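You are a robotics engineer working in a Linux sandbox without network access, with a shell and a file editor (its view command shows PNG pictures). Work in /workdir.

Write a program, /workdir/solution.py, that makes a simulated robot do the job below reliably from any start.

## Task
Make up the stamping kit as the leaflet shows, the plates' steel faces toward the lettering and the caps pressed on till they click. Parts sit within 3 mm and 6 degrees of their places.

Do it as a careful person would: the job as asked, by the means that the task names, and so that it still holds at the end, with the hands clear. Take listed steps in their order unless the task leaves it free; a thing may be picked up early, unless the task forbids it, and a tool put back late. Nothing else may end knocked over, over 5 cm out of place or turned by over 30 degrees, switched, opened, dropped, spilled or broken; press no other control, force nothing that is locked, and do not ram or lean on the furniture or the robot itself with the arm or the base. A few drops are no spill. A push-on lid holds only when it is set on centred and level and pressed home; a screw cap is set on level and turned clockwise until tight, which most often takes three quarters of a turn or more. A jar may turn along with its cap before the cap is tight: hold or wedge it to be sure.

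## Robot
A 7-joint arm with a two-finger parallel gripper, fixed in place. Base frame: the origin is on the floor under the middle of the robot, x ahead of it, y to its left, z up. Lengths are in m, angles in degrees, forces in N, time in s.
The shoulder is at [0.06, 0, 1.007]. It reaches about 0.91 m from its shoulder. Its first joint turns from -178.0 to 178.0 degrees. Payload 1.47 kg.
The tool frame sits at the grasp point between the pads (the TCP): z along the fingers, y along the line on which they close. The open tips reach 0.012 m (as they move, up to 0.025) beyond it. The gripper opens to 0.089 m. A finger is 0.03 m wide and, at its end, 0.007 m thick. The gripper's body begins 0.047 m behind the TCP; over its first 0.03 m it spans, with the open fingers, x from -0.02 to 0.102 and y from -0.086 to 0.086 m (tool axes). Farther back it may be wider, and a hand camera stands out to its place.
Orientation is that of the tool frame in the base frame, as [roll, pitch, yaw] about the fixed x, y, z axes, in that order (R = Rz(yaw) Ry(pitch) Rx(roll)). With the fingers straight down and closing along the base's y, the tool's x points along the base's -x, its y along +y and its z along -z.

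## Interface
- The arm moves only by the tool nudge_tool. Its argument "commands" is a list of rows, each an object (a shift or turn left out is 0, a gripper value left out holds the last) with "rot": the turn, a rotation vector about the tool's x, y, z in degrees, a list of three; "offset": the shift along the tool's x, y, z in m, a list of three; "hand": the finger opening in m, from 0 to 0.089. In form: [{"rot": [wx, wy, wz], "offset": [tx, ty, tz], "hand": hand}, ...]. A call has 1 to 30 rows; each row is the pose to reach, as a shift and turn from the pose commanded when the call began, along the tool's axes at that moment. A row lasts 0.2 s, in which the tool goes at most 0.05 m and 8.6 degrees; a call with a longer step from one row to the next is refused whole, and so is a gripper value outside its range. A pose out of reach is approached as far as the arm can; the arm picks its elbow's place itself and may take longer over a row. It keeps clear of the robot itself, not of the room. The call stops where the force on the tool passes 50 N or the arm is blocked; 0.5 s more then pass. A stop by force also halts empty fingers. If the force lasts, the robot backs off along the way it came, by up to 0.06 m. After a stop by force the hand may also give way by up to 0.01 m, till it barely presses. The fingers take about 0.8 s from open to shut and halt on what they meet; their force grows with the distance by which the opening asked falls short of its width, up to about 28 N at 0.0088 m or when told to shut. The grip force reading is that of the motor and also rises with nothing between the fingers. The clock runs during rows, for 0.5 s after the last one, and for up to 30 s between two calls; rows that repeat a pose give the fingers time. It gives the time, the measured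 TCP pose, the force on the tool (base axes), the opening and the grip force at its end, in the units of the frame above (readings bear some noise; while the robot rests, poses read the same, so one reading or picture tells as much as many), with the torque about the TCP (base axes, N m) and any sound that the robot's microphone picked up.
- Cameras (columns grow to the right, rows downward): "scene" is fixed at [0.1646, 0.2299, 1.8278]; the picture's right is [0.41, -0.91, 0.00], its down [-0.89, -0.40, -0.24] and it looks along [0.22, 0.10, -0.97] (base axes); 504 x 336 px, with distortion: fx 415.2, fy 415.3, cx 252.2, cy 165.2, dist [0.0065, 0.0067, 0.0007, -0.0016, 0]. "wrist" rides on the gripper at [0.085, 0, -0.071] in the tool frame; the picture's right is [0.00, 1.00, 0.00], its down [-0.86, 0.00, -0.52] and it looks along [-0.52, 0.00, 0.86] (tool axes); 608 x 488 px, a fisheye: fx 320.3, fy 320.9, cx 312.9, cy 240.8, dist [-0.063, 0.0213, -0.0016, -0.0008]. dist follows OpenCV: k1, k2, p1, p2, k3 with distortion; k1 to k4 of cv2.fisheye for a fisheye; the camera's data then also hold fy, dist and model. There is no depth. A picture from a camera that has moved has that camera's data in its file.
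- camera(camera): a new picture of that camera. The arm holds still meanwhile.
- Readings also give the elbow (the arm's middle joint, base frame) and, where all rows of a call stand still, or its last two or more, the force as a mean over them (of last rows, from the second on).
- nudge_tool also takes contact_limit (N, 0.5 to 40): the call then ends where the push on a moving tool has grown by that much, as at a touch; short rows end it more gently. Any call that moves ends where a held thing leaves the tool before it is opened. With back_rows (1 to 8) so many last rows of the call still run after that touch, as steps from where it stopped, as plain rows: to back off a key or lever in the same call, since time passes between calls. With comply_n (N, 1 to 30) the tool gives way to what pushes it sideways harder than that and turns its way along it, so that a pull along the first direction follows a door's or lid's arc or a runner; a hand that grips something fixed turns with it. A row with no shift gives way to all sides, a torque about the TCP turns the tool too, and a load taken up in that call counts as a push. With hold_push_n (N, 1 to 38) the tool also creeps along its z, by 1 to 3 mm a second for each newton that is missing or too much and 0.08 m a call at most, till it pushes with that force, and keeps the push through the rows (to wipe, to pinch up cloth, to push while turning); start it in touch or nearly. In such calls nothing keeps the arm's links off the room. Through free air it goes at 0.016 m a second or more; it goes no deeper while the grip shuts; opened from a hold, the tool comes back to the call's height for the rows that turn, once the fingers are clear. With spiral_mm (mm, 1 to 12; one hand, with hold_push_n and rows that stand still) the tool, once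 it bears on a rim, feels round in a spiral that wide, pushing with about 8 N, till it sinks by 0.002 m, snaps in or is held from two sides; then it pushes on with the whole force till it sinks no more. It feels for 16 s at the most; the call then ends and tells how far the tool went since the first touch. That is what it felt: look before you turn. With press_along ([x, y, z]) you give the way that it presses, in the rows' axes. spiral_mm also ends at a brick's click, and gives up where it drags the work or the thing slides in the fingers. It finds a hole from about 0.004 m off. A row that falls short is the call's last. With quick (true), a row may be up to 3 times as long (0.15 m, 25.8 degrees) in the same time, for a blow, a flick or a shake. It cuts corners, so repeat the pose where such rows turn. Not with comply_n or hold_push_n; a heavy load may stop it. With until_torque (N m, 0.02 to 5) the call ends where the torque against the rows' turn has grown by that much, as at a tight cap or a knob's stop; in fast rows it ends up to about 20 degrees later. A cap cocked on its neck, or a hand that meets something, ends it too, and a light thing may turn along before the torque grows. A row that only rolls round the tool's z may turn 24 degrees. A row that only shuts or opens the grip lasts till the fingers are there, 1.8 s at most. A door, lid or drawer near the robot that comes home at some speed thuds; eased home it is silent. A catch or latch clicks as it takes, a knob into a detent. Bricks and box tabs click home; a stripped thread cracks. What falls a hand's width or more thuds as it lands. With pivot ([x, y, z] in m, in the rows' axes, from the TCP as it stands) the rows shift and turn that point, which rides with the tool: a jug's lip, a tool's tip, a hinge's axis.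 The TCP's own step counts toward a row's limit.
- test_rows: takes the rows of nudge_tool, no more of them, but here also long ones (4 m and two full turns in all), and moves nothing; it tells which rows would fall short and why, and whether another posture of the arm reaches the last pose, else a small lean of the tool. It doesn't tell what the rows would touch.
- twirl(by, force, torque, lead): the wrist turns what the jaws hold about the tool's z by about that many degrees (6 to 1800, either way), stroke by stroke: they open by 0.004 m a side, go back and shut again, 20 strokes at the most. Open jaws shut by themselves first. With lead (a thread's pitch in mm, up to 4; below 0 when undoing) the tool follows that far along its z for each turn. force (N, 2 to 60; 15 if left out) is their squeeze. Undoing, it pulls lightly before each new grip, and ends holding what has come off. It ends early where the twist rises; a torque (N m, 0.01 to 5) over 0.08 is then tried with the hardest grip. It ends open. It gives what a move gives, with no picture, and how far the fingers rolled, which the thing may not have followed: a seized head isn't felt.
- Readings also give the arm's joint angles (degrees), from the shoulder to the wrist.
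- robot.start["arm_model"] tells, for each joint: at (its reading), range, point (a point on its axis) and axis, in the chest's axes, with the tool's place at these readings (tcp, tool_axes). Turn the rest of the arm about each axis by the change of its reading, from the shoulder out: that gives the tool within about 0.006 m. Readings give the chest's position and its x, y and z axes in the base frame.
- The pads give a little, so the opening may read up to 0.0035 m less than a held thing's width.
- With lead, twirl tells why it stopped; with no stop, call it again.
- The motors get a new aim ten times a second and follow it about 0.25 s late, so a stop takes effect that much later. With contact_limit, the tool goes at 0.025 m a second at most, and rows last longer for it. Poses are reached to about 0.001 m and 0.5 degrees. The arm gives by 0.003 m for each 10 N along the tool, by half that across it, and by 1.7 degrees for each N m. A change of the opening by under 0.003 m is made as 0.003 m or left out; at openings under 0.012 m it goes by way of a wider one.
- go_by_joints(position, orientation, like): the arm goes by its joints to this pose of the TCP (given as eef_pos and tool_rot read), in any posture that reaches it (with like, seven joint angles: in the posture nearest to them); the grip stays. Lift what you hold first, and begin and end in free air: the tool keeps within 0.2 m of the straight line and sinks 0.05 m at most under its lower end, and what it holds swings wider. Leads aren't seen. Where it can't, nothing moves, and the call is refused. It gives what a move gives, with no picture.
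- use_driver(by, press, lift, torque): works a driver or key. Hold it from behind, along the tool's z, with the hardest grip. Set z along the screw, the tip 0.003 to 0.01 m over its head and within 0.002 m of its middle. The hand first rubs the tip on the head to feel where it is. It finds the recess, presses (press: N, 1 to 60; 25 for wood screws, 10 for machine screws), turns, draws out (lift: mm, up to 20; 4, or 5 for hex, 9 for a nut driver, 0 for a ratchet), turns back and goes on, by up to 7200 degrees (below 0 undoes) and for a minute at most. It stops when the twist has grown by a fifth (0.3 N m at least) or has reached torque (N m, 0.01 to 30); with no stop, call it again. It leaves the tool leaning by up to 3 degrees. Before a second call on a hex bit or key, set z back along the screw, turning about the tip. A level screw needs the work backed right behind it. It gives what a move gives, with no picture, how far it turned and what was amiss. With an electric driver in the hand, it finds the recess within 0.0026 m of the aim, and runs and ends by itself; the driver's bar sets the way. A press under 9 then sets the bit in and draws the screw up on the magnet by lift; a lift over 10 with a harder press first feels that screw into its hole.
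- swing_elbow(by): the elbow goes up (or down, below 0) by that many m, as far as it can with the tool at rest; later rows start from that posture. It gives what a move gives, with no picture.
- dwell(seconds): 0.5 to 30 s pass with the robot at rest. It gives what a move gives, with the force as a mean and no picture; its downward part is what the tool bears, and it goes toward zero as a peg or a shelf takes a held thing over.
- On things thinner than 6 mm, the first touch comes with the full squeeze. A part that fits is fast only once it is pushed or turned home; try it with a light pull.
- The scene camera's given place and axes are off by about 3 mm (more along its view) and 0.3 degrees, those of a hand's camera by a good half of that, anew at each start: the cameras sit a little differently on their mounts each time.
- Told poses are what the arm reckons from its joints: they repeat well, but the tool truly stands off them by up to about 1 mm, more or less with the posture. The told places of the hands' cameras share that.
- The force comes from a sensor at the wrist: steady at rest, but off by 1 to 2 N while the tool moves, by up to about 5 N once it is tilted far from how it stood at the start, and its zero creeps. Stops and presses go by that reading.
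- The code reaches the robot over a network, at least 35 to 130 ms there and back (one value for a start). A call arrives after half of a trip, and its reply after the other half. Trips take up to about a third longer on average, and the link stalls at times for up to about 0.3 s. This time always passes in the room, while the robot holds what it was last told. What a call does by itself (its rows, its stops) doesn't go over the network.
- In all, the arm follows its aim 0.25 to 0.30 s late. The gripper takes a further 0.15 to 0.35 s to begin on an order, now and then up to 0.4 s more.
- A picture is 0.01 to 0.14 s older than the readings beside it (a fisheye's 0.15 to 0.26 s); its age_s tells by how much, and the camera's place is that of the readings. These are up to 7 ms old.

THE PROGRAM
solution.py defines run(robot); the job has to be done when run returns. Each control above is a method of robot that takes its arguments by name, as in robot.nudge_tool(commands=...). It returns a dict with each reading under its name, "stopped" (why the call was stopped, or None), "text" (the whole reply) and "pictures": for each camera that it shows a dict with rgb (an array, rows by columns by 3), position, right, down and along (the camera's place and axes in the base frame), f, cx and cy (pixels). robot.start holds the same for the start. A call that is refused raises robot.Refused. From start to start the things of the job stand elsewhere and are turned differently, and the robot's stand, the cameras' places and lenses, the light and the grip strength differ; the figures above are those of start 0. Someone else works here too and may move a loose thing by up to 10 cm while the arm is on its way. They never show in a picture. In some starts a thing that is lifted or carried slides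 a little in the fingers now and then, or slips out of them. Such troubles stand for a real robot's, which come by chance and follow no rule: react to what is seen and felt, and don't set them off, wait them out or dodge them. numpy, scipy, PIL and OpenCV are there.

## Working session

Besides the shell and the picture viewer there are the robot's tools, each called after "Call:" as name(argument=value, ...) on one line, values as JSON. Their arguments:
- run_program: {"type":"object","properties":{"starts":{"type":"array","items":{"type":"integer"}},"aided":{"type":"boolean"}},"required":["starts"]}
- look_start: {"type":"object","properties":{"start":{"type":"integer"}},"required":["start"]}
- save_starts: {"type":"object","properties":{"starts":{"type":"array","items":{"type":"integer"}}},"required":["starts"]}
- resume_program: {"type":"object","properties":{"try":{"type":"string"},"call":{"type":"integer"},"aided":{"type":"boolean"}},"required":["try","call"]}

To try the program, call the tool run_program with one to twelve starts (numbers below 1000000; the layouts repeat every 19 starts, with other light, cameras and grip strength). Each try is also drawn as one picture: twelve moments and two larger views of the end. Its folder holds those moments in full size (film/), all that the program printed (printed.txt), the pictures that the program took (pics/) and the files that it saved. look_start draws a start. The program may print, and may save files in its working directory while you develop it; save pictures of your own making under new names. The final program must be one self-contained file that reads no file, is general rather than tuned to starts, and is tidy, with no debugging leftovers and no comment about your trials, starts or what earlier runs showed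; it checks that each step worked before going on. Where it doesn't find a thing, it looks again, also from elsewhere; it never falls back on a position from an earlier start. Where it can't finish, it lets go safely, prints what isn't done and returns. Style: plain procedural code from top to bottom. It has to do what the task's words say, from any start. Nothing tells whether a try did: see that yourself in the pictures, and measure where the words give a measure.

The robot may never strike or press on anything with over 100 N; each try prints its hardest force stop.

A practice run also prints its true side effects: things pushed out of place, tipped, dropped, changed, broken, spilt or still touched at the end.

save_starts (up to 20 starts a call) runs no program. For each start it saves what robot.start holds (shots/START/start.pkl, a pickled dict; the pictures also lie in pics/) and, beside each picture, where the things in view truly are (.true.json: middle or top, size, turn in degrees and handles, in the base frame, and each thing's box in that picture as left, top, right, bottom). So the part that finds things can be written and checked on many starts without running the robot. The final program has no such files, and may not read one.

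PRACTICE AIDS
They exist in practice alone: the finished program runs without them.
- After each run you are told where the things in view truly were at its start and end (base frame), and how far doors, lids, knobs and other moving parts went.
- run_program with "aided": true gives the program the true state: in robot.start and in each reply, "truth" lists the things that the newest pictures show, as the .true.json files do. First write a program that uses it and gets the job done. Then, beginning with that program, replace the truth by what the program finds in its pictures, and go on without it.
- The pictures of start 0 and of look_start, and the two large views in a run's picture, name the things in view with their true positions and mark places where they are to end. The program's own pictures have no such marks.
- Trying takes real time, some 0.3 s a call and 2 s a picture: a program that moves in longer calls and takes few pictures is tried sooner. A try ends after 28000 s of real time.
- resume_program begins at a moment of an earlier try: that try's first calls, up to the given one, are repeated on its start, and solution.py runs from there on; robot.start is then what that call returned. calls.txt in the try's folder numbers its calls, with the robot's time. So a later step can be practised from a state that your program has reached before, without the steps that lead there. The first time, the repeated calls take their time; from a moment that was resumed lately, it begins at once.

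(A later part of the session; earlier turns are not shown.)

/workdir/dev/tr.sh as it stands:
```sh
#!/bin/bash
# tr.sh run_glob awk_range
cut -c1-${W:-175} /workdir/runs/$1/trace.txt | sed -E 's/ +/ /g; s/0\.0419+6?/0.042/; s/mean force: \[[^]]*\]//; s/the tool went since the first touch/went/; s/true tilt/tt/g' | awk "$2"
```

```bash
cd /workdir && W=230 dev/tr.sh 025_start133 '/step 8/,/step 9/' | head -14; echo; W=200 dev/tr.sh 025_start133 '/step 16/,/final/' | grep -E "examine|plan|drift|stopped|pick|drag|touch" | cut -c1-150 | head -60
```

```text
 682.8 === step 8 ('cap', 'white') call 381
 707.4 examine True white cap [0.575 0.086 0.758] tilt 16 m 0.62 n 142 | err [-0.1 -0.1 -1.1] tt 18
 707.4 plan 5.4 ('head 15 tilt 8', 'open 0.051 w 0.036', [0.632, 0.137, 0.778], 'head 15 tilt 15')
 721.6 drift [-0. -0. 0.]
 730.6 pick True gap 0.0348 white cap [0.575 0.087 0.798] tilt 16 m 0.62 n 142 | err [-0.1 -0.5 1.8] tt 15
 737.1 call 405 {'contact_limit': 3} z 0.7775 F [-0.1, 0.5, 0.8] touch
 739.6 put_down held False white cap [0.628 0.136 0.761] tilt 0 m 0.62 n 142 | err [ 0.1 0.1 -1.1] tt 0
 751.5 examine True white cap [0.628 0.136 0.762] tilt 0 m 0.95 n 96 | err [ 0.5 0. -0.3] tt 0
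 751.5 plan 6.6 ('head 13 tilt 0', 'open 0.051 w 0.036', False, 'head 50 tilt 0')
 762.2 drift [-0.1 -0.1 -0. ]
 770.5 pick True gap 0.0352 white cap [0.628 0.137 0.802] tilt 0 m 0.95 n 96 | err [ 0.4 -0. 0.9] tt 0
 775.2 aim True caddy m 0.82 err [-1.4 0.1 0.3] dyaw -0.5 held white cap [0.517 0.424 0.851] tilt 0 m 0.95 n 96 | err [-0.2 0.1 0.8] tt 0 || err [-0. -0. 0.3] tt 0
 783.3 call 434 {'contact_limit': 5} z 0.8200 F [0.0, 0.6, 1.0] touch
 786.9 confirm white cap [0.514 0.424 0.800] tilt 0 m 0.84 n 34 | err [-1.1 -1.4 -2.3] tt 0

1602.0 examine True orange scraper [0.274 0.542 0.773] tilt 1 m 0.88 n 85 | err [-0.3 -0.6 -0.1] tt 0 dyaw 0
1602.0 plan 4.5 ('head -45 tilt 1', 'open 0.017 w 0.002', False, 'head 50 tilt 0')
1617.4 drift [ 0.2 0. -0. ]
1625.5 pick True gap 0.002 orange scraper [0.274 0.543 0.813] tilt 1 m 0.88 n 85 | err [0.3 0.3 0.2] tt 1 dyaw 0
1700.6 examine True orange scraper [0.281 0.579 0.763] tilt 89 m 0.77 n 208 | err [-0.4 -0. 0.3] tt 90 dyaw 0
1700.6 plan 43.5 ('head 45 tilt 46', 'open 0.089 w 0.080', False, 'head -40 tilt 45')
1719.6 drift [-0.3 -0.8 -0. ]
1730.1 call 936 {} z 0.7918 F [-1.2, 0.7, 2.7]  stops so far: 2, the hardest at 50 N stopped in row 1: the force on the tool passed its limit at 50 N 
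1733.2 pick False gap 0.0887 orange scraper [0.280 0.578 0.763] tilt 89 m 0.77 n 208 | err [-15.7 4.2 0.3] tt 90 dyaw -2
1818.1 examine True orange scraper [0.295 0.574 0.763] tilt 89 m 0.76 n 210 | err [-0.8 0.2 0.4] tt 90 dyaw -0
1818.1 plan 49.9 ('head 45 tilt 46', 'open 0.089 w 0.080', False, 'head -41 tilt 45')
1836.7 drift [-0.4 -0.9 -0. ]
1849.9 call 995 {} z 0.8234 F [-0.3, 0.5, 0.4] stops so far: 2, the hardest at 50 N stopped in row 5: the held thing left the tool; the commanded pose
1849.9 pick True gap 0.0688 orange scraper [0.293 0.575 0.803] tilt 89 m 0.76 n 210 | err [ 28.2 1.4 -28.3] tt 90 dyaw -2
1850.7 call 996 {} z 0.8295 F [-0.1, 0.5, 0.2] stops so far: 2, the hardest at 50 N stopped in row 1: the held thing left the tool; the commanded pose
1938.1 examine True orange scraper [0.292 0.577 0.763] tilt 91 m 0.77 n 205 | err [-0.7 0.2 0.2] tt 90 dyaw -0
1938.1 plan 46.7 ('head 48 tilt 46', 'open 0.089 w 0.080', False, 'head -40 tilt 45')
1955.1 drift [-0.4 -0.8 -0. ]
1967.8 pick True gap 0.0795 orange scraper [0.291 0.577 0.802] tilt 91 m 0.77 n 205 | err [-1.1 -0.1 -1.1] tt 90 dyaw -0
1971.3 call 1055 {} z 0.8746 F [0.2, 0.3, 0.6] stops so far: 2, the hardest at 50 N stopped in row 13: the held thing left the tool; the commanded pos
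2032.2 examine False orange scraper [0.292 0.576 0.763] tilt 91 m 0.77 n 205 | err [-242.1 193.4 -30.8] tt 90 dyaw 28
2135.0 examine True orange scraper [0.534 0.382 0.794] tilt 90 m 0.79 n 153 | err [ 0.4 -0.7 0.3] tt 90 dyaw 0
2135.0 plan inf ('head -70 tilt 90', 'open 0.017 w 0.002', False, 'head 49 tilt 0')
2172.8 examine True orange scraper [0.534 0.383 0.794] tilt 90 m 0.84 n 158 | err [ 0.2 -0.5 0.4] tt 90 dyaw 0
2172.8 plan inf ('head -70 tilt 90', 'open 0.017 w 0.002', False, 'head 49 tilt 0')
2172.8 drag 1130 head 30 tilt 0 [ 3.9 19.6 0. ]
2193.7 call 1151 {'contact_limit': 3} z 0.8251 F [-0.4, 0.6, 0.7] touch
2246.6 examine True orange scraper [0.536 0.397 0.798] tilt 90 m 0.80 n 188 | err [-0.1 -0.2 0.4] tt 90 dyaw -0
2246.6 plan 75.2 ('head -71 tilt 54', 'open 0.065 w 0.050', [0.64, 0.141, 0.773], 'head 0 tilt 10')
2269.0 drift [ 0.1 -0.1 -0. ]
2281.7 pick True gap 0.05 orange scraper [0.536 0.396 0.839] tilt 90 m 0.80 n 188 | err [-0.2 0.1 -0.8] tt 90 dyaw -1
2289.2 call 1192 {'contact_limit': 3} z 0.7730 F [-0.3, 0.8, 0.7] touch
2315.2 examine True orange scraper [0.680 0.142 0.749] tilt 89 m 0.76 n 208 | err [-0.2 0. 0.3] tt 90 dyaw 0
2315.2 plan 24.5 ('head 91 tilt 57', 'open 0.089 w 0.080', False, 'head -40 tilt 32')
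2329.3 drift [ 0.4 -1.3 -0. ]
2340.3 call 1218 {} z 0.7754 F [-0.6, 0.4, 1.6]  stops so far: 2, the hardest at 50 N stopped in row 1: the held thing left the tool; the commanded po
2344.1 pick False gap 0.0887 orange scraper [0.680 0.141 0.749] tilt 89 m 0.76 n 208 | err [-35.9 -14.2 0.3] tt 90 dyaw -9
2431.9 examine True orange scraper [0.716 0.155 0.749] tilt 90 m 0.72 n 207 | err [ 0.1 -0.4 0.4] tt 90 dyaw 0
2431.9 plan 24.6 ('head 101 tilt 58', 'open 0.089 w 0.080', False, 'head -40 tilt 32')
2440.1 drift [ 0.2 -0.8 -0. ]
2446.9 call 1272 {'contact_limit': 2.5} z 0.7675 F [-0.4, 0.5, 1.5] touch
2452.4 call 1276 {} z 0.7757 F [-0.2, 0.5, 0.7]  stops so far: 2, the hardest at 50 N stopped in row 1: the held thing left the tool; the commanded po
2455.8 pick False gap 0.0885 orange scraper [0.716 0.154 0.749] tilt 90 m 0.72 n 207 | err [-30.7 -17.2 0.4] tt 90 dyaw -9
2545.4 examine True orange scraper [0.747 0.171 0.749] tilt 90 m 0.74 n 210 | err [0.2 0.1 0.2] tt 90 dyaw 0
2545.4 plan 25.9 ('head -72 tilt 45', 'open 0.089 w 0.080', False, 'head -40 tilt 45')
2553.1 drift [-0.1 0.4 -0. ]
2560.2 call 1330 {'contact_limit': 2.5} z 0.7673 F [-0.4, 0.8, 2.0] touch
2565.2 call 1334 {} z 0.7773 F [-0.4, 0.4, 0.6]  stops so far: 2, the hardest at 50 N stopped in row 1: the held thing left the tool; the commanded po
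2568.4 pick False gap 0.0887 orange scraper [0.747 0.172 0.749] tilt 90 m 0.74 n 210 | err [-45.9 -0.5 0.2] tt 96 dyaw 11
2661.2 examine True orange scraper [0.793 0.172 0.749] tilt 96 m 0.83 n 208 | err [ 0.3 -0.4 -0.1] tt 96 dyaw -0
2661.2 plan 65.1 ('head 9 tilt 13', 'open 0.065 w 0.050', [0.683, 0.148, 0.775], 'head 60 tilt 20')
2674.9 drift [-0.1 -0. -0. ]
2687.6 pick True gap 0.05 orange scraper [0.793 0.172 0.788] tilt 95 m 0.83 n 208 | err [ 0. -0.3 -0.2] tt 96 dyaw -0
2695.9 call 1397 {'contact_limit': 3} z 0.7742 F [-0.2, 0.3, 1.1] touch
2722.4 examine True orange scraper [0.679 0.140 0.749] tilt 90 m 0.72 n 210 | err [-0.4 -0.6 0.3] tt 90 dyaw 0
2722.4 plan 24.0 ('head -31 tilt 45', 'open 0.089 w 0.080', False, 'head -41 tilt 45')
2736.3 drift [-0.2 -0. 0. ]
2743.2 call 1420 {'contact_limit': 2.5} z 0.7673 F [-0.7, 0.1, 0.7] touch
2748.1 call 1424 {} z 0.7777 F [-0.3, 0.3, 1.7]  stops so far: 2, the hardest at 50 N stopped in row 1: the held thing left the tool; the commanded po
2751.4 pick False gap 0.0887 orange scraper [0.678 0.140 0.749] tilt 90 m 0.72 n 210 | err [-31.6 -24.7 0.3] tt 90 dyaw 9
```

```bash
cd /workdir && W=150 dev/tr.sh 025_start147 '/step 16/,/inspect/' | grep -v SURVEY | head -24
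```

```text
1405.0 === step 16 ('scraper', 'orange') call 818
1418.2 examine True orange scraper [0.203 0.543 0.773] tilt 0 m 0.93 n 83 | err [-0.6 -0.1 -0.1] tt 0 dyaw -0
1418.2 plan 4.0 ('head 135 tilt 0', 'open 0.017 w 0.002', False, 'head 135 tilt 0')
1426.0 drift [ 0. -0. 0.]
1434.0 pick True gap 0.0019 orange scraper [0.204 0.544 0.813] tilt 1 m 0.93 n 83 | err [ 0. -0.3 -0.2] tt 0 dyaw -0
1438.1 aim True caddy m 0.66 err [-0.1 -0.6 0.2] dyaw 0.4 held orange scraper [0.285 0.376 0.822] tilt 0 m 0.93 n 83 | err [0.2 0.4 0.1] tt
1442.2 call 839 {'contact_limit': 2.5} z 0.8226 F [-0.2, -0.3, 0.7] touch
1443.5 feel [ 0. -0. -0.1]
1448.6 DROPPED [293.7 384.5 835.1]
1454.1 insert False
1492.3 orange scraper [0.203 0.543 0.773] tilt 0 m 0.93 n 83 | err [-90.6 157.9 -6.1] tt 0 dyaw -0
1520.3 examine False orange scraper [0.203 0.543 0.773] tilt 0 m 0.93 n 83 | err [-90.6 157.9 -6.1] tt 0 dyaw -0
1554.5 orange scraper [0.203 0.543 0.773] tilt 0 m 0.93 n 83 | err [-90.6 157.9 -6.1] tt 0 dyaw -0
1582.2 examine False orange scraper [0.203 0.543 0.773] tilt 0 m 0.93 n 83 | err [-90.6 157.9 -6.1] tt 0 dyaw -0
1616.5 orange scraper [0.203 0.543 0.773] tilt 0 m 0.93 n 83 | err [-90.6 157.9 -6.1] tt 0 dyaw -0
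1643.5 examine False orange scraper [0.203 0.543 0.773] tilt 0 m 0.93 n 83 | err [-90.6 157.9 -6.1] tt 0 dyaw -0
1677.8 orange scraper [0.203 0.543 0.773] tilt 0 m 0.93 n 83 | err [-90.6 157.9 -6.1] tt 0 dyaw -0
1706.5 examine False orange scraper [0.203 0.543 0.773] tilt 0 m 0.93 n 83 | err [-90.6 157.9 -6.1] tt 0 dyaw -0
1726.0 inspect 15
1818.0 === step 16 ('scraper', 'orange') call 1057
1841.7 examine False orange scraper [0.203 0.543 0.773] tilt 0 m 0.93 n 83 | err [-90.6 157.9 -6.1] tt 0 dyaw -0
1875.3 orange scraper [0.203 0.543 0.773] tilt 0 m 0.93 n 83 | err [-90.6 157.9 -6.1] tt 0 dyaw -0
1902.9 examine False orange scraper [0.203 0.543 0.773] tilt 0 m 0.93 n 83 | err [-90.6 157.9 -6.1] tt 0 dyaw -0
1937.5 orange scraper [0.203 0.543 0.773] tilt 0 m 0.93 n 83 | err [-90.6 157.9 -6.1] tt 0 dyaw -0
```

```bash
cd /workdir && W=330 dev/tr.sh 025_start133 '$1>786 && $1<830' | head -14; W=200 dev/tr.sh 025_start147 '/SURVEY/' | cut -c1-12,45-200; grep -h "passed its limit" runs/0[12]*/trace.txt | wc -l;  grep -l "passed its limit" runs/0[12]*/trace.txt
```

```text
 786.9 confirm white cap [0.514 0.424 0.800] tilt 0 m 0.84 n 34 | err [-1.1 -1.4 -2.3] tt 0
 786.9 insert True
 795.5 call 445 {'contact_limit': 4} z 0.8397 F [-0.1, 0.4, 1.2] touch
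 804.0 call 450 {'hold_push_n': 32} z 0.8385 F [-1.8, -1.8, 4.9] snap  heard: snap stops so far: 1, the hardest at 50 N stopped in row 5: the force on the tool passed its limit at 50 N (the readings are from after the stop); the commanded pose is now the measured one
 805.3 press True
 805.3 === step 9 ('polish', 'white') call 451
 827.6 examine True white polish [0.431 0.478 0.753] tilt 91 m 0.63 n 247 | err [-1.1 0.6 -1. ] tt 90
 827.6 plan 41.6 ('head 130 tilt 24', 'open 0.030 w 0.015', [0.625, 0.125, 0.81], 'head -105 tilt 56')
 64.1 SURVEY0.2 -0.7] caddy m 0.80 err [-0.5 -0.4 -0.2] dyaw 0.3 leaflet 0.90 mats 2 heaps 1 parts 17 set 0
 859.9 SURVE 0.2 -0.7] caddy m 0.74 err [-0.2 -0.2 -0.2] dyaw 0.3 leaflet 0.93 mats 2 heaps 1 parts 5 set 12
1013.6 SURVE 0.2 -0.7] caddy m 0.74 err [-0.3 -0.3 -0.2] dyaw 0.3 leaflet 0.89 mats 2 heaps 1 parts 4 set 13
1123.1 SURVE 0.2 -0.7] caddy m 0.74 err [-0.3 -0.3 -0.2] dyaw 0.3 leaflet 0.92 mats 2 heaps 1 parts 4 set 13
1347.7 SURVE 0.2 -0.7] caddy m 0.57 err [-0.3 -0.2 -0.2] dyaw 0.4 leaflet 0.93 mats 2 heaps 1 parts 2 set 15
1492.3 SURVE7 0.2 -0.7] caddy m 0.66 err [-0.4 -0.5 -0.2] dyaw 0.4 leaflet 0.93 mats 2 heaps 1 parts 1 set 16
1554.5 SURVE7 0.2 -0.7] caddy m 0.66 err [-0.4 -0.5 -0.2] dyaw 0.4 leaflet 0.93 mats 2 heaps 1 parts 1 set 16
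1616.5 SURVE7 0.2 -0.7] caddy m 0.66 err [-0.4 -0.5 -0.2] dyaw 0.4 leaflet 0.93 mats 2 heaps 1 parts 1 set 16
1677.8 SURVE7 0.2 -0.7] caddy m 0.66 err [-0.4 -0.5 -0.2] dyaw 0.4 leaflet 0.93 mats 2 heaps 1 parts 1 set 16
1760.6 SURVE7 0.2 -0.7] caddy m 0.43 err [-0.6 -0.1 -0.2] dyaw 0.5 leaflet 0.93 mats 2 heaps 1 parts 2 set 15
1875.3 SURVE7 0.2 -0.7] caddy m 0.46 err [-0.6 -0.5 -0.2] dyaw 0.4 leaflet 0.93 mats 2 heaps 1 parts 1 set 16
1937.5 SURVE7 0.2 -0.7] caddy m 0.46 err [-0.6 -0.5 -0.2] dyaw 0.4 leaflet 0.93 mats 2 heaps 1 parts 1 set 16
2006.2 SURVE7 0.2 -0.7] caddy m 0.46 err [-0.6 -0.5 -0.2] dyaw 0.4 leaflet 0.93 mats 2 heaps 1 parts 1 set 16
2
runs/025_start133/trace.txt
```

```bash
cd /workdir; ls; wc -l src/*; cat dev/build.sh
```

```text
__pycache__
dev
pics
runs
shots
solution.py
src
src_v1
src_v2
src_v3
src_v4
start0
  213 src/a_head.py
  205 src/b_see.py
  286 src/c_find.py
  349 src/d_plan.py
  178 src/e_move.py
  382 src/f_job.py
 1613 total
#!/bin/bash
cd /workdir
if [ "$1" = final ]; then cat src/*.py > solution.py; else cat src/*.py dev/hooks.py > solution.py; fi
python3 -m py_compile solution.py && wc -l solution.py
```

```bash
cd /workdir; cat src/e_move.py src/f_job.py
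```

```text
# ---------------------------------------------------------------- moving and looking

def note(reply):
    """Keeps the readings of a reply, and notices a click or the loss of the held part."""
    arm.update(p=np.array(reply["eef_pos"], float), R=turn("xyz", reply["tool_rot"]), gap=reply["finger_gap"],
               stopped=reply["stopped"])
    arm["clicked"] |= any(word in str(reply.get("heard")) for word in ("snap", "click"))
    if arm["held"] and arm["gap"] < 0.4 * arm["width"]:
        world["parts"].append(arm["taken"])
        arm["held"], world["stale"] = None, True


def nudge(rows, **options):
    note(arm["robot"].nudge_tool(commands=rows, **options))


def grip(gap):
    nudge([{"hand": float(min(gap, WIDE))}])


def follow(points, frames, step=0.04, **options):
    """Leads the tool through the poses in rows that are short enough; False if it was stopped."""
    left = list(zip(points, frames))
    for _ in range(12):
        rows, p, R = [], arm["p"], arm["R"]
        while left and len(rows) < 30 and np.linalg.norm(turn_between(arm["R"], R)) < 150:
            spin = turn_between(R, left[0][1])
            share = 1 / max(1, np.ceil(max(np.linalg.norm(left[0][0] - p) / step, np.linalg.norm(spin) / 7.5)))
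            p, R = p + share * (left[0][0] - p), R @ Rotation.from_rotvec(share * spin, degrees=True).as_matrix()
            rows.append({"offset": ((p - arm["p"]) @ arm["R"]).tolist(), "rot": turn_between(arm["R"], R).tolist()})
            left = left[1:] if share == 1 else left
        nudge(rows, **options)
        if arm["stopped"] or not left:
            break
    return not arm["stopped"]


def move(p, R=None, **options):
    return follow([p], [arm["R"] if R is None else R], **options)


def back_off(way):
    move(arm["p"] - way * arm["R"][:, 2], step=0.02)


def push(force, count=5, way=np.zeros(3)):
    """Presses downward with that force for that many rows, while going along the way."""
    rows = [{"offset": (share * way @ arm["R"]).tolist()} for share in np.linspace(0, 1, count)]
    nudge(rows, hold_push_n=force, press_along=(-UP @ arm["R"]).tolist())


def is_at(p, R, shift, degrees):
    return np.linalg.norm(arm["p"] - p) < shift and np.linalg.norm(turn_between(arm["R"], R)) < degrees


def settle(p, R):
    """Takes out the small error with which a move ends."""
    for _ in range(3):
        if is_at(p, R, 0.0003, 0.3) or not move(p, R):
            break


def swing_to(p, R):
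    """Goes by the joints to a pose in free air, into the posture with the elbow up."""
    try:
        note(arm["robot"].go_by_joints(position=list(p), like=postures(p[None], R[None])[0][0].tolist(),
                                       orientation=Rotation.from_matrix(R).as_euler("xyz", degrees=True).tolist()))
    except arm["robot"].Refused:
        return False
    return True


def travel(p, R, gap=None):
    """Goes to a pose over the things, changing the opening on the way; False if it didn't get there as it set out."""
    held = arm["held"]
    points, frames = plan_route(p, R, arm["gap"] if gap is None else gap)
    if gap is not None and abs(gap - arm["gap"]) > 0.002:
        if not is_at(points[0], frames[0], 0.003, 3) and not move(points[0]):
            return False
        grip(gap)
    if not follow([*points, p], [*frames, R]):
        return False
    if not is_at(p, R, 0.008, 4):
        high = max(p[2], world["table"] + 0.3) * UP
        if move(arm["p"] * [1, 1, 0] + high) and swing_to(p * [1, 1, 0] + high, R):
            move(p, R)
        if not is_at(p, R, 0.008, 4) and arm["held"] is held:
            world["missed"].append((p, R))
    return is_at(p, R, 0.008, 4) and arm["held"] is held


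def carried():
    """The held part where it is now."""
    return dict(arm["held"], p=arm["p"] + arm["R"] @ arm["held"]["p"], R=arm["R"] @ arm["held"]["R"])


def look():
    """A view from where the hand is, once it is still; the held part is blanked out, except in "unblanked"."""
    nudge([{}, {}])
    view = new_view(arm["robot"].camera(camera="wrist")["pictures"]["wrist"], arm["p"], arm["R"], arm["gap"])
    view["unblanked"] = view["free"].copy()
    if arm["held"]:
        for points, _ in arm["held"]["sections"]:
            pixels = project(view, placed(carried(), points * 1.08))
            cv2.fillConvexPoly(view["free"], cv2.convexHull(pixels.round().astype(np.int32)), 0)
    return view


def look_closely(thing, count, reach=0.2, views=()):
    """Adds that many views of a thing, each from a side that differs from the earlier ones."""
    heading, height, roll, far = combinations(range(0, 360, 15), (48, 58, 70), (0, 25, -25, 50, -50), (1, 1.3))
    frames = tool_frame(heading, height - 59) @ Rotation.from_rotvec(np.radians(roll)[:, None] * CAMERA_AXIS).as_matrix()
    backs = -frames @ CAMERA_AXIS
    eyes = thing["p"] + (reach * far)[:, None] * backs
    points = eyes - frames @ CAMERA
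    cost = judge(points, frames, WIDE, solids(), 0.02, (0,)) + abs(roll) / 25 + (height - 48) / 12 + 6 * (far - 1)
    spots = placed(thing, corners(thing["size"]) * [0.5, 0.5, 0.6] + [0, 0, 0.15 * thing["size"][2]])
    for k in np.flatnonzero(cost < np.inf):
        cost[k] += 6 * hidden(spots, eyes[k], solids(thing)).mean()
    normal = thing["R"][:, 1] * (thing.get("kind") in FLAT)
    cost += 10 * np.clip(0.45 - abs(backs @ normal), 0, 1)
    views, wanted = list(views), len(views) + count
    for _ in range(count + 2):
        earlier = [unit(view["eye"] - thing["p"]) for view in views]
        alike = sum(np.clip(70 - angle(backs, back), 0, 70) ** 2 / 300 + 4 * (backs @ normal * (back @ normal) > 0) for back in earlier)
        k = np.argmin(cost + alike + np.linalg.norm(turn_between(arm["R"], frames), axis=1) / 300)
        if len(views) < wanted and cost[k] < np.inf:
            cost[k] = np.inf
            if travel(points[k], frames[k], WIDE):
                views.append(look())
    return views


def overlook(azimuth, radius, lean):
    """The pose high over the table from which the camera surveys it."""
    return arm["shoulder"] + turn("z", azimuth) @ [radius, 0, 0.07], tool_frame(azimuth, lean)


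def first_look():
    """Calibrates the camera by the fingers and finds roughly where the caddy and the leaflet stand."""
    grip(WIDE)
    move(np.r_[arm["p"][:2], max(arm["p"][2], arm["shoulder"][2] + 0.11)])
    views = []
    for azimuth, radius, lean in ((15, 0.42, 40), (-10, 0.36, 30), (40, 0.32, 25), (-40, 0.32, 25), (70, 0.3, 25)):
        pose = overlook(azimuth, radius, lean)
        if swing_to(*pose) or move(*pose):
            views.append(look())
            calibrate(views, (12, 8, 5, 3, 2, 2))
        if len(views) > 1 and any(read_fixtures(views, height) for height in TABLE_HEIGHTS[:2 * len(views) - 3]):
            return True
    return False


def survey():
    """Looks the table over from many places, each time from slightly other ones, and builds the world anew."""
    middle = bearing(world["caddy"]["p"] - arm["shoulder"]) + (0, 6, -6)[world["surveys"] % 3]
    places = [(middle + a, 0.42, 40) for a in (-36, -12, 12, 36)] + [(middle + a, 0.30, 22) for a in (42, 14, -14, -42)]
    far = [look() for place in places if travel(*overlook(*place), WIDE)]
    world["surveys"] += 1
    if len(far) < 3 or not read_fixtures(far, world["table"]):
        return False
    find_mats(far)
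    near = look_closely(world["caddy"], 3, 0.28)
    blank_leaflet(near)
    if not world["set"]:
        calibrate(far + near, (4, 3, 2, 2), world["caddy"])
        world["table"] = world["caddy"]["p"][2] - CADDY[2] / 2
    caddy = dict(world["caddy"], p=np.r_[world["caddy"]["p"][:2], world["table"] + CADDY[2] / 2])
    move_caddy(fit(caddy, near + far, [0.003, 0.003, 0, 0, 0, 1], (4, 2, 2), world["set"].values()))
    read_parts(far + near)
    if len(known_parts()) < len(KIT):
        more = [view for mat in world["mats"] for view in look_closely(mat, 3, 0.28)]
        blank_leaflet(more)
        read_parts(far + near + more)
    world["stale"] = False
    return True


# ---------------------------------------------------------------- the job

def seat_of(k, stance=np.eye(3)):
    """The part of a step as it is to stand or, turned by the stance, as it may stand there in between."""
    kind, colour, x, y = KIT[k]
    seat = new_part(kind, colour, placed(world["caddy"], np.array([x, y, CADDY[2] / 2 - DEPTH])), world["caddy"]["R"] @ stance)
    if kind in ("head", "cap"):
        seat["p"][:2] = world["set"][k % 3]["p"][:2]
    seat["p"][2] += SEATING[kind][0] + abs(stance[2]) @ seat["size"] / 2
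    seat["p"] -= 0.035 * stance[0, 0] * stance[2, 0] * world["caddy"]["R"][:, 0]     # aslant, its low corner goes to the slot's end
    return seat


def is_seated(part, k, shift=0.004):
    """Whether a part's middle and top are where they belong, and a plate faces the right way."""
    seat, top = seat_of(k), part["size"] * UP / 2
    facing = part["kind"] != "plate" or angle(part["R"][:, 1], seat["R"][:, 1]) < 10
    off = max(np.linalg.norm(part["p"] - seat["p"]), 0.9 * np.linalg.norm(placed(part, top) - placed(seat, top)))
    return facing and off < shift


def forget(part):
    world["parts"] = [other for other in world["parts"] if other is not part]


def near_parts(part, reach):
    return [other for other in world["parts"] if other is not part and np.linalg.norm(other["p"] - part["p"]) < reach]


def vanished(part, views):
    """Whether the views show the bare ground through the place where the part was."""
    spots = placed(part, (corners([0.3, 0.3, 0.3]) + [0, 0, 0.2 * (part["kind"] in FLAT)]) * part["size"])
    bare = []
    for view in views:
        pixels = project(view, spots)
        visible = (sample(view["free"], pixels) > 0.99) & ~hidden(spots, view["eye"], solids(part))
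        bare += list(sample(view["is"]["ground"], pixels)[visible])
    return len(bare) > 5 and np.mean(bare) > 0.75


def pose_of(part, views):
    """The part fitted anew to the views, and let down on the table, mat, rack or caddy if it is nearly there."""
    if part["kind"] in FLAT:
        found = pose_flat(part, [part["p"]], views, solids(part))
    else:
        found = pose_round(part["kind"], part["colour"], part["p"], views, solids(part))
    above = min(foot(found) - world["table"] - np.array([0, MAT, MAT + RACK[2], CADDY[2]]), key=abs)
    return dict(found, p=found["p"] - UP * above * (abs(above) < 0.003))


def examine(part, wary):
    """Measures a part and its neighbours from close by; False if it is not there or, when wary, a neighbour is gone."""
    views = look_closely(part, 2)
    if not views or (wary and any(vanished(other, views) for other in near_parts(part, 0.16))):
        return False
    found = pose_of(part, views)
    if found["match"] < 0.6 or tilt(found) > 5:
        views = look_closely(found if found["match"] > 0.3 else part, 1, views=views)
        found = pose_of(part, views)
    if found["match"] < 0.4:
        world["doubts"].append((name_of(part), part["p"]))
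    if found["match"] < 0.3 or any(np.linalg.norm(other["p"] - found["p"]) < 0.015 for other in near_parts(part, 0.1)):
        return False
    part.update(found)
    for other in near_parts(part, 0.085):
        found = pose_of(other, views)
        if found["match"] > 0.5 and found["seen"] > 40 and np.linalg.norm(found["p"] - other["p"]) < 0.015:
            other.update(found)
    return True


def locate(k, wary):
    """The part for a step, freshly measured; the table is surveyed again when things aren't where they were."""
    for _ in range(4):
        surveyed = world["stale"] and survey()
        known, seat = [part for part in world["parts"] if name_of(part) == KIT[k][:2]], seat_of(k)
        if known:
            part = min(known, key=lambda part: tilt(part) / 90 - part["match"] + part.get("tries", 0) / 4
                       - 9 * (np.linalg.norm(part["p"] - seat["p"]) < 0.025))
            if examine(part, wary and not surveyed):
                return part
        wary, world["stale"] = False, True
    return None


def drift(part, view):
    """How far the view shows a part to lie off its known place, on the level; None if it isn't there."""
    R = turn("z", bearing(arm["R"][:, 1]))
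    level = dict(part, R=R, sections=[(points @ part["R"].T @ R, colour) for points, colour in part["sections"]])
    seen = fit(level, [view], [0.002, 0.001 if part["kind"] in FLAT else 0.002, 0, 0, 0, 0], (7, 4, 2, 2), solids(part))
    least = 0.45 if vanished(part, [view]) else 0.15 * (seen["seen"] > 20)
    if seen["match"] < least or np.linalg.norm(seen["p"] - part["p"]) > 0.005:
        return None
    shift = (seen["p"] - part["p"]) * (seen["match"] > 0.35)
    return shift * min(1, np.linalg.norm(shift) / 0.003)


def straighten():
    """Sets a plate that leans in a slot upright before it is lifted, so that it doesn't wedge there."""
    part = carried()
    normal, pivot = part["R"][:, 1], np.r_[part["p"][:2], foot(part) + DEPTH / 2]
    if part["kind"] in FLAT and 0.03 < abs(normal[2]) < 0.2:
        R = Rotation.from_rotvec(normal[2] * np.cross(UP, normal)).as_matrix()
        pivot -= normal * ((pivot - part["p"]) @ normal)
        move(pivot + R @ (arm["p"] - pivot), R @ arm["R"], step=0.002)


def pick(part, p, R, opening, width):
    """Checks the part once more from just before the grasp, takes it and lifts it."""
    if not travel(p - 0.04 * R[:, 2], R, opening):
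        return False
    shift, world["stale"] = drift(part, look()), True
    if shift is None:
        return False
    p, part["p"] = p + shift, part["p"] + shift
    settle(p - 0.04 * R[:, 2], R)
    move(p, R, step=0.01, contact_limit=6)
    if np.linalg.norm(arm["p"] - p) < 0.004:
        if by_edges(part, width):
            ahead = (tip_reach(width) - tip_reach(opening)) * R[:, 2]      # the tips come forward as they shut
            move(p + ahead + 0.003 * R[:, 2], R, step=0.002, contact_limit=2.5)
            settle(arm["p"] - ahead, R)
        grip(0)
        if abs(arm["gap"] - width) < min(0.005, 0.6 * width):
            arm.update(held=dict(part, p=(part["p"] - arm["p"]) @ arm["R"] * [1, 0, 1], R=R.T @ part["R"]), taken=part, width=width)
            forget(part)
            world["stale"] = False
            straighten()
            move(arm["p"] + 0.04 * UP, step=0.01)
            return bool(arm["held"])
        grip(opening)
    back_off(0.04)
    return False


def let_go():
    """Opens a little and draws the hand back along its fingers; gives the part as it was left."""
    part, arm["held"] = carried(), None
    grip(arm["width"] + 0.009)
    back_off(0.045)
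    return part


def put_down(p, R):
    """Lowers the held part till it touches and lets it go; a spot where it doesn't touch at that height is shunned."""
    if not travel(p + 0.03 * UP, R):
        return
    free = move(p + 0.006 * UP, R, step=0.004, contact_limit=4) and move(p - 0.008 * UP, R, step=0.002, contact_limit=3)
    if arm["held"] and not free and arm["p"][2] < p[2] + 0.012:
        part = let_go()
        world["parts"].append(dict(part, R=np.eye(3)) if tilt(part) < 20 and part["kind"] in ROUND else part)
    elif arm["held"]:
        world["shunned"].append(block(carried()["p"], np.eye(3), [0.04] * 3))
        move(p + 0.03 * UP, R, step=0.01)


def put_here():
    """Lowers the held part onto whatever is under it and lets it go."""
    move(arm["p"] * [1, 1, 0] + world["table"] * UP, step=0.004, contact_limit=4)
    if arm["held"]:
        world["parts"].append(let_go())
    world["stale"] = True


def put_aside():
    """Puts the held part down on a free spot as it is held or, failing that, where it was taken."""
    for _ in range(3):
        held = arm["held"]
        if held and held["kind"] in ROUND:
            cost, p, R = plan_putting(carried(), arm["width"], held["R"].T, -held["p"] @ held["R"])
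            if cost < np.inf:
                put_down(p, R)
    if arm["held"]:
        R = arm["taken"]["R"] @ arm["held"]["R"].T
        put_down(arm["taken"]["p"] - R @ arm["held"]["p"], R)
    if arm["held"]:
        put_here()


def drag(part):
    """Presses on a part with the shut finger tips and draws it into the open."""
    cost, p, R, way = plan_drag(part)
    if cost < np.inf and travel(p + 0.02 * UP, R, 0):
        if not move(p - 0.015 * UP, R, step=0.004, contact_limit=3):
            push(5, int(np.linalg.norm(way) / 0.006), way)
            part["p"] = part["p"] + way
        move(arm["p"] + 0.04 * UP, step=0.01)


def tool_at(seat, R):
    """The tool pose, turned as little as may be from R, that has the held part in its seat."""
    frame = R @ arm["held"]["R"]
    R = (seat["R"] if seat["kind"] in FLAT else turn("z", bearing(frame[:, 1]) - 90)) @ arm["held"]["R"].T
    return seat["p"] - R @ arm["held"]["p"], R


def take_aim(k):
    """From over the seat, measures the caddy, the barrel under a head or cap, and the part in the fingers.

    Once in a step it fails where the caddy should be in plain view and isn't seen at its place."""
    view = look()
    caddy = fit(world["caddy"], [view], [0.002, 0.002, 0, 0, 0, 0.5], (7, 4, 2, 2), world["set"].values())
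    if caddy["match"] > 0.36:
        move_caddy(caddy)
    elif k not in world["unsure"] and angle(arm["R"][:, 2], -UP) < 30:
        world["unsure"].append(k)
        return False
    if KIT[k][0] in ("head", "cap"):
        barrel = world["set"][k % 3]
        found = fit(barrel, [view], [0.001, 0.001, 0, 0, 0, 0], (4, 2, 2), solids(barrel))
        if found["match"] > 0.3 and is_seated(found, k % 3, 0.0025):
            barrel["p"] = found["p"]
    if arm["held"]:
        check_hold(dict(view, free=view["unblanked"]))
    return bool(arm["held"])


def check_hold(view):
    """Notes how the part has moved in the fingers; one that is held by its faces is seen only edge on."""
    part = found = carried()
    if part["kind"] in ROUND:
        found = best_match(fit(dict(part, p=part["p"] - slide * UP), [view], [0.0003, 0.0003, 0.003, 0, 0, 0], (5, 3, 2))
                           for slide in (0, 0.004, 0.008, 0.012))
        found["p"] = part["p"] + (found["p"] - part["p"]) * UP * (part["p"][2] - found["p"][2] > 0.0015)
    elif by_edges(part, arm["width"]):
        closing = abs(arm["R"][:, 1] @ part["R"])
        found = fit(part, [view], np.r_[[0.003, 0.001, 0.003] * (1 - 0.9 * closing), 3 * closing], (10, 6, 3, 2))
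    if found is not part and found["match"] > 0.3:
        arm["held"].update(p=(found["p"] - arm["p"]) @ arm["R"], R=arm["R"].T @ found["R"])


def feel_foot():
    """Touches the caddy's top with the held part, to feel how far it stands out of the fingers."""
    start, top = arm["p"], world["caddy"]["p"][2] + CADDY[2] / 2
    if not move(start + (top - 0.006 - foot(carried())) * UP, step=0.002, contact_limit=2.5) and arm["held"]:
        arm["held"]["p"] = arm["held"]["p"] + (top - foot(carried())) * UP @ arm["R"]
    move(arm["p"] + 0.02 * UP, step=0.01)


def lower_in(p, R, kind):
    """Lowers the held part to its seat, with a light push where it catches; False if it stays on the rim."""
    slid, gentle = (0.009, 0.5) if kind in FLAT else (0, 1)
    over, height = p + (SEATING[kind][1] + 0.004 + slid) * UP, np.inf
    if move(over + 0.012 * UP, R, step=0.01) and move(over, R, step=0.005, contact_limit=4):
        settle(over, R)
    if arm["held"]:
        move(p - 0.003 * UP, R, step=0.003 * gentle, contact_limit=5 * gentle)
    while arm["held"] and p[2] + 0.003 < arm["p"][2] < height - 0.001:
        height = arm["p"][2]
        push(9 * gentle, 8)
    if arm["p"][2] > p[2] + 0.004 + slid:
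        move(arm["p"] + 0.02 * UP, step=0.01)
        return False
    return bool(arm["held"])


def insert(k, R):
    """Takes the held part over its seat, lowers it in and lets it go; where it doesn't go in, it is tried nearby."""
    kind = KIT[k][0]
    stance = world["caddy"]["R"].T @ R @ arm["held"]["R"] if kind in FLAT else np.eye(3)
    for x, y in ((0, 0), (0, 0), (1, 0), (-1, 0), (0, 1), (0, -1)):
        if not arm["held"]:
            break
        p, R = tool_at(seat_of(k, stance), R)
        over = p + (SEATING[kind][1] + 0.028) * UP - 0.011 * (kind in FLAT) * world["caddy"]["R"][:, 1]
        if not travel(over, R) or not take_aim(k):
            break
        if kind in FLAT:
            feel_foot()
        if arm["held"]:
            p, R = tool_at(seat_of(k, stance), R)
            if lower_in(p + turn("z", bearing(R[:, 1])) @ [0.0013 * y, 0.0018 * x, 0], R, kind):
                let_go()
                confirm(k, stance)
                return True
    world["stale"] = True
    return False


def confirm(k, stance):
    """Looks whether the part just let go stands in its seat. If not, or if it had to be turned up, it needs a closer look."""
    seat = seat_of(k, stance)
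    found = fit(seat, [look()], [0.002, 0.002, 0, 3, 3 * (seat["kind"] in ROUND), 0], (7, 4, 2, 2), solids())
    if found["match"] > 0.25 and is_seated(found, k) and tilt(arm["taken"]) < 15:
        world["set"][k] = dict(found, R=seat["R"]) if seat["kind"] in ROUND else found
    else:
        world["parts"].append(dict(seat, match=0.0))


def press_cap(k):
    """Presses on the middle of the cap with the shut finger tips, harder and harder, until it clicks."""
    top = world["set"][k]["p"] + UP * (world["set"][k]["size"][2] / 2 + 0.002)
    heading, lean = combinations(range(0, 360, 15), (0, 10, -10, 20, -20))
    frames = tool_frame(heading, lean)
    points = top - TIP * frames[:, :, 2] + 0.014 * np.sign(lean)[:, None] * frames[:, :, 0]
    cost = judge(points + 0.01 * UP, frames, 0, solids(world["set"][k])) + abs(lean)
    best = np.argmin(cost + np.linalg.norm(turn_between(arm["R"], frames), axis=1) / 30)
    p, R = points[best], frames[best]
    if not travel(p + 0.015 * UP, R, 0):
        return
    settle(p + 0.015 * UP, R)
    move(p - 0.006 * UP, R, step=0.005, contact_limit=4)
    for force in (8, 14, 20, 26, 32, 38):
        if not arm["clicked"] and abs(arm["p"][2] - p[2]) < 0.02:
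            push(force)
    move(p + 0.02 * UP, R, step=0.01)


def do_step(k):
    """Gets one part into its seat, setting it down and taking it anew on the way if it can't be taken there as it is."""
    arm["clicked"], setbacks = False, 0
    for attempt in range(12):
        part = locate(k, attempt % 2 == 0) if setbacks < 5 else None
        if part is None:
            return False
        part["tries"] = part.get("tries", 0) + 1
        if is_seated(part, k, 0.004 + 0.002 * (part["tries"] > 3)):
            forget(part)
            world["set"][k] = part
        else:
            cost, grasp, p, R = plan_flat(part, k) if part["kind"] in FLAT else plan_round(part, k)
            if cost == np.inf:
                setbacks += 1
                if part["tries"] > 1:
                    drag(part)
            elif pick(part, *grasp):
                if p is None:
                    setbacks += not insert(k, R)
                else:
                    put_down(p, R)
        if arm["held"]:
            put_aside()
        if k in world["set"] and KIT[k][0] == "cap":
            press_cap(k)
            if not arm["clicked"]:
                world["parts"].append(dict(world["set"].pop(k), match=0.0))
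        if k in world["set"]:
            return True
    return False


def inspect():
    """Looks the kit over; a polish, plate or scraper that is no longer seen in its seat counts as loose again."""
    views = look_closely(world["caddy"], 3, 0.26)
    if views:
        move_caddy(fit(world["caddy"], views, [0.002, 0.002, 0, 0, 0, 0.5], (7, 4, 2, 2), world["set"].values()))
        for k, part in list(world["set"].items()):
            found = fit(part, views, [0.002, 0.002, 0.002, 3, 3, 1 * (part["kind"] in FLAT)], (5, 3, 2, 2), solids(part))
            if part["kind"] in ("polish", *FLAT) and (vanished(part, views) or not is_seated(found, k)):
                world["parts"].append(world["set"].pop(k))


def make_up_kit():
    """Does the leaflet's steps in order, and once more those that are left or that the last look finds undone."""
    for last in (False, True):
        for k, (kind, *_) in enumerate(KIT):
            if k not in world["set"] and (kind not in ("head", "cap") or k - 3 in world["set"]):
                do_step(k)
        if not last:
            inspect()


def run(robot):
    arm.clear()
    world.clear()
    arm.update(robot=robot, held=None, clicked=False)
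    world.update(mount=np.zeros(6), table=0.0, set={}, parts=[], rack=[], mats=[], heaps=[], surveys=0)
    world.update(shunned=[], missed=[], doubts=[], unsure=[])       # spots, poses, sightings and steps that went amiss
    note(robot.start)
    read_arm_model(robot.start)
    if first_look() and (survey() or survey()):
        try:
            make_up_kit()
        except robot.Refused as refusal:
            print("A move was refused:", refusal)
            if arm["held"]:
                put_here()
        travel(*overlook(bearing(world["caddy"]["p"] - arm["shoulder"]), 0.36, 10))
    undone = [f"{colour} {kind}" for k, (kind, colour, _, _) in enumerate(KIT) if k not in world["set"]]
    print("Not done: " + ", ".join(undone) if undone else "The kit is made up.")
```

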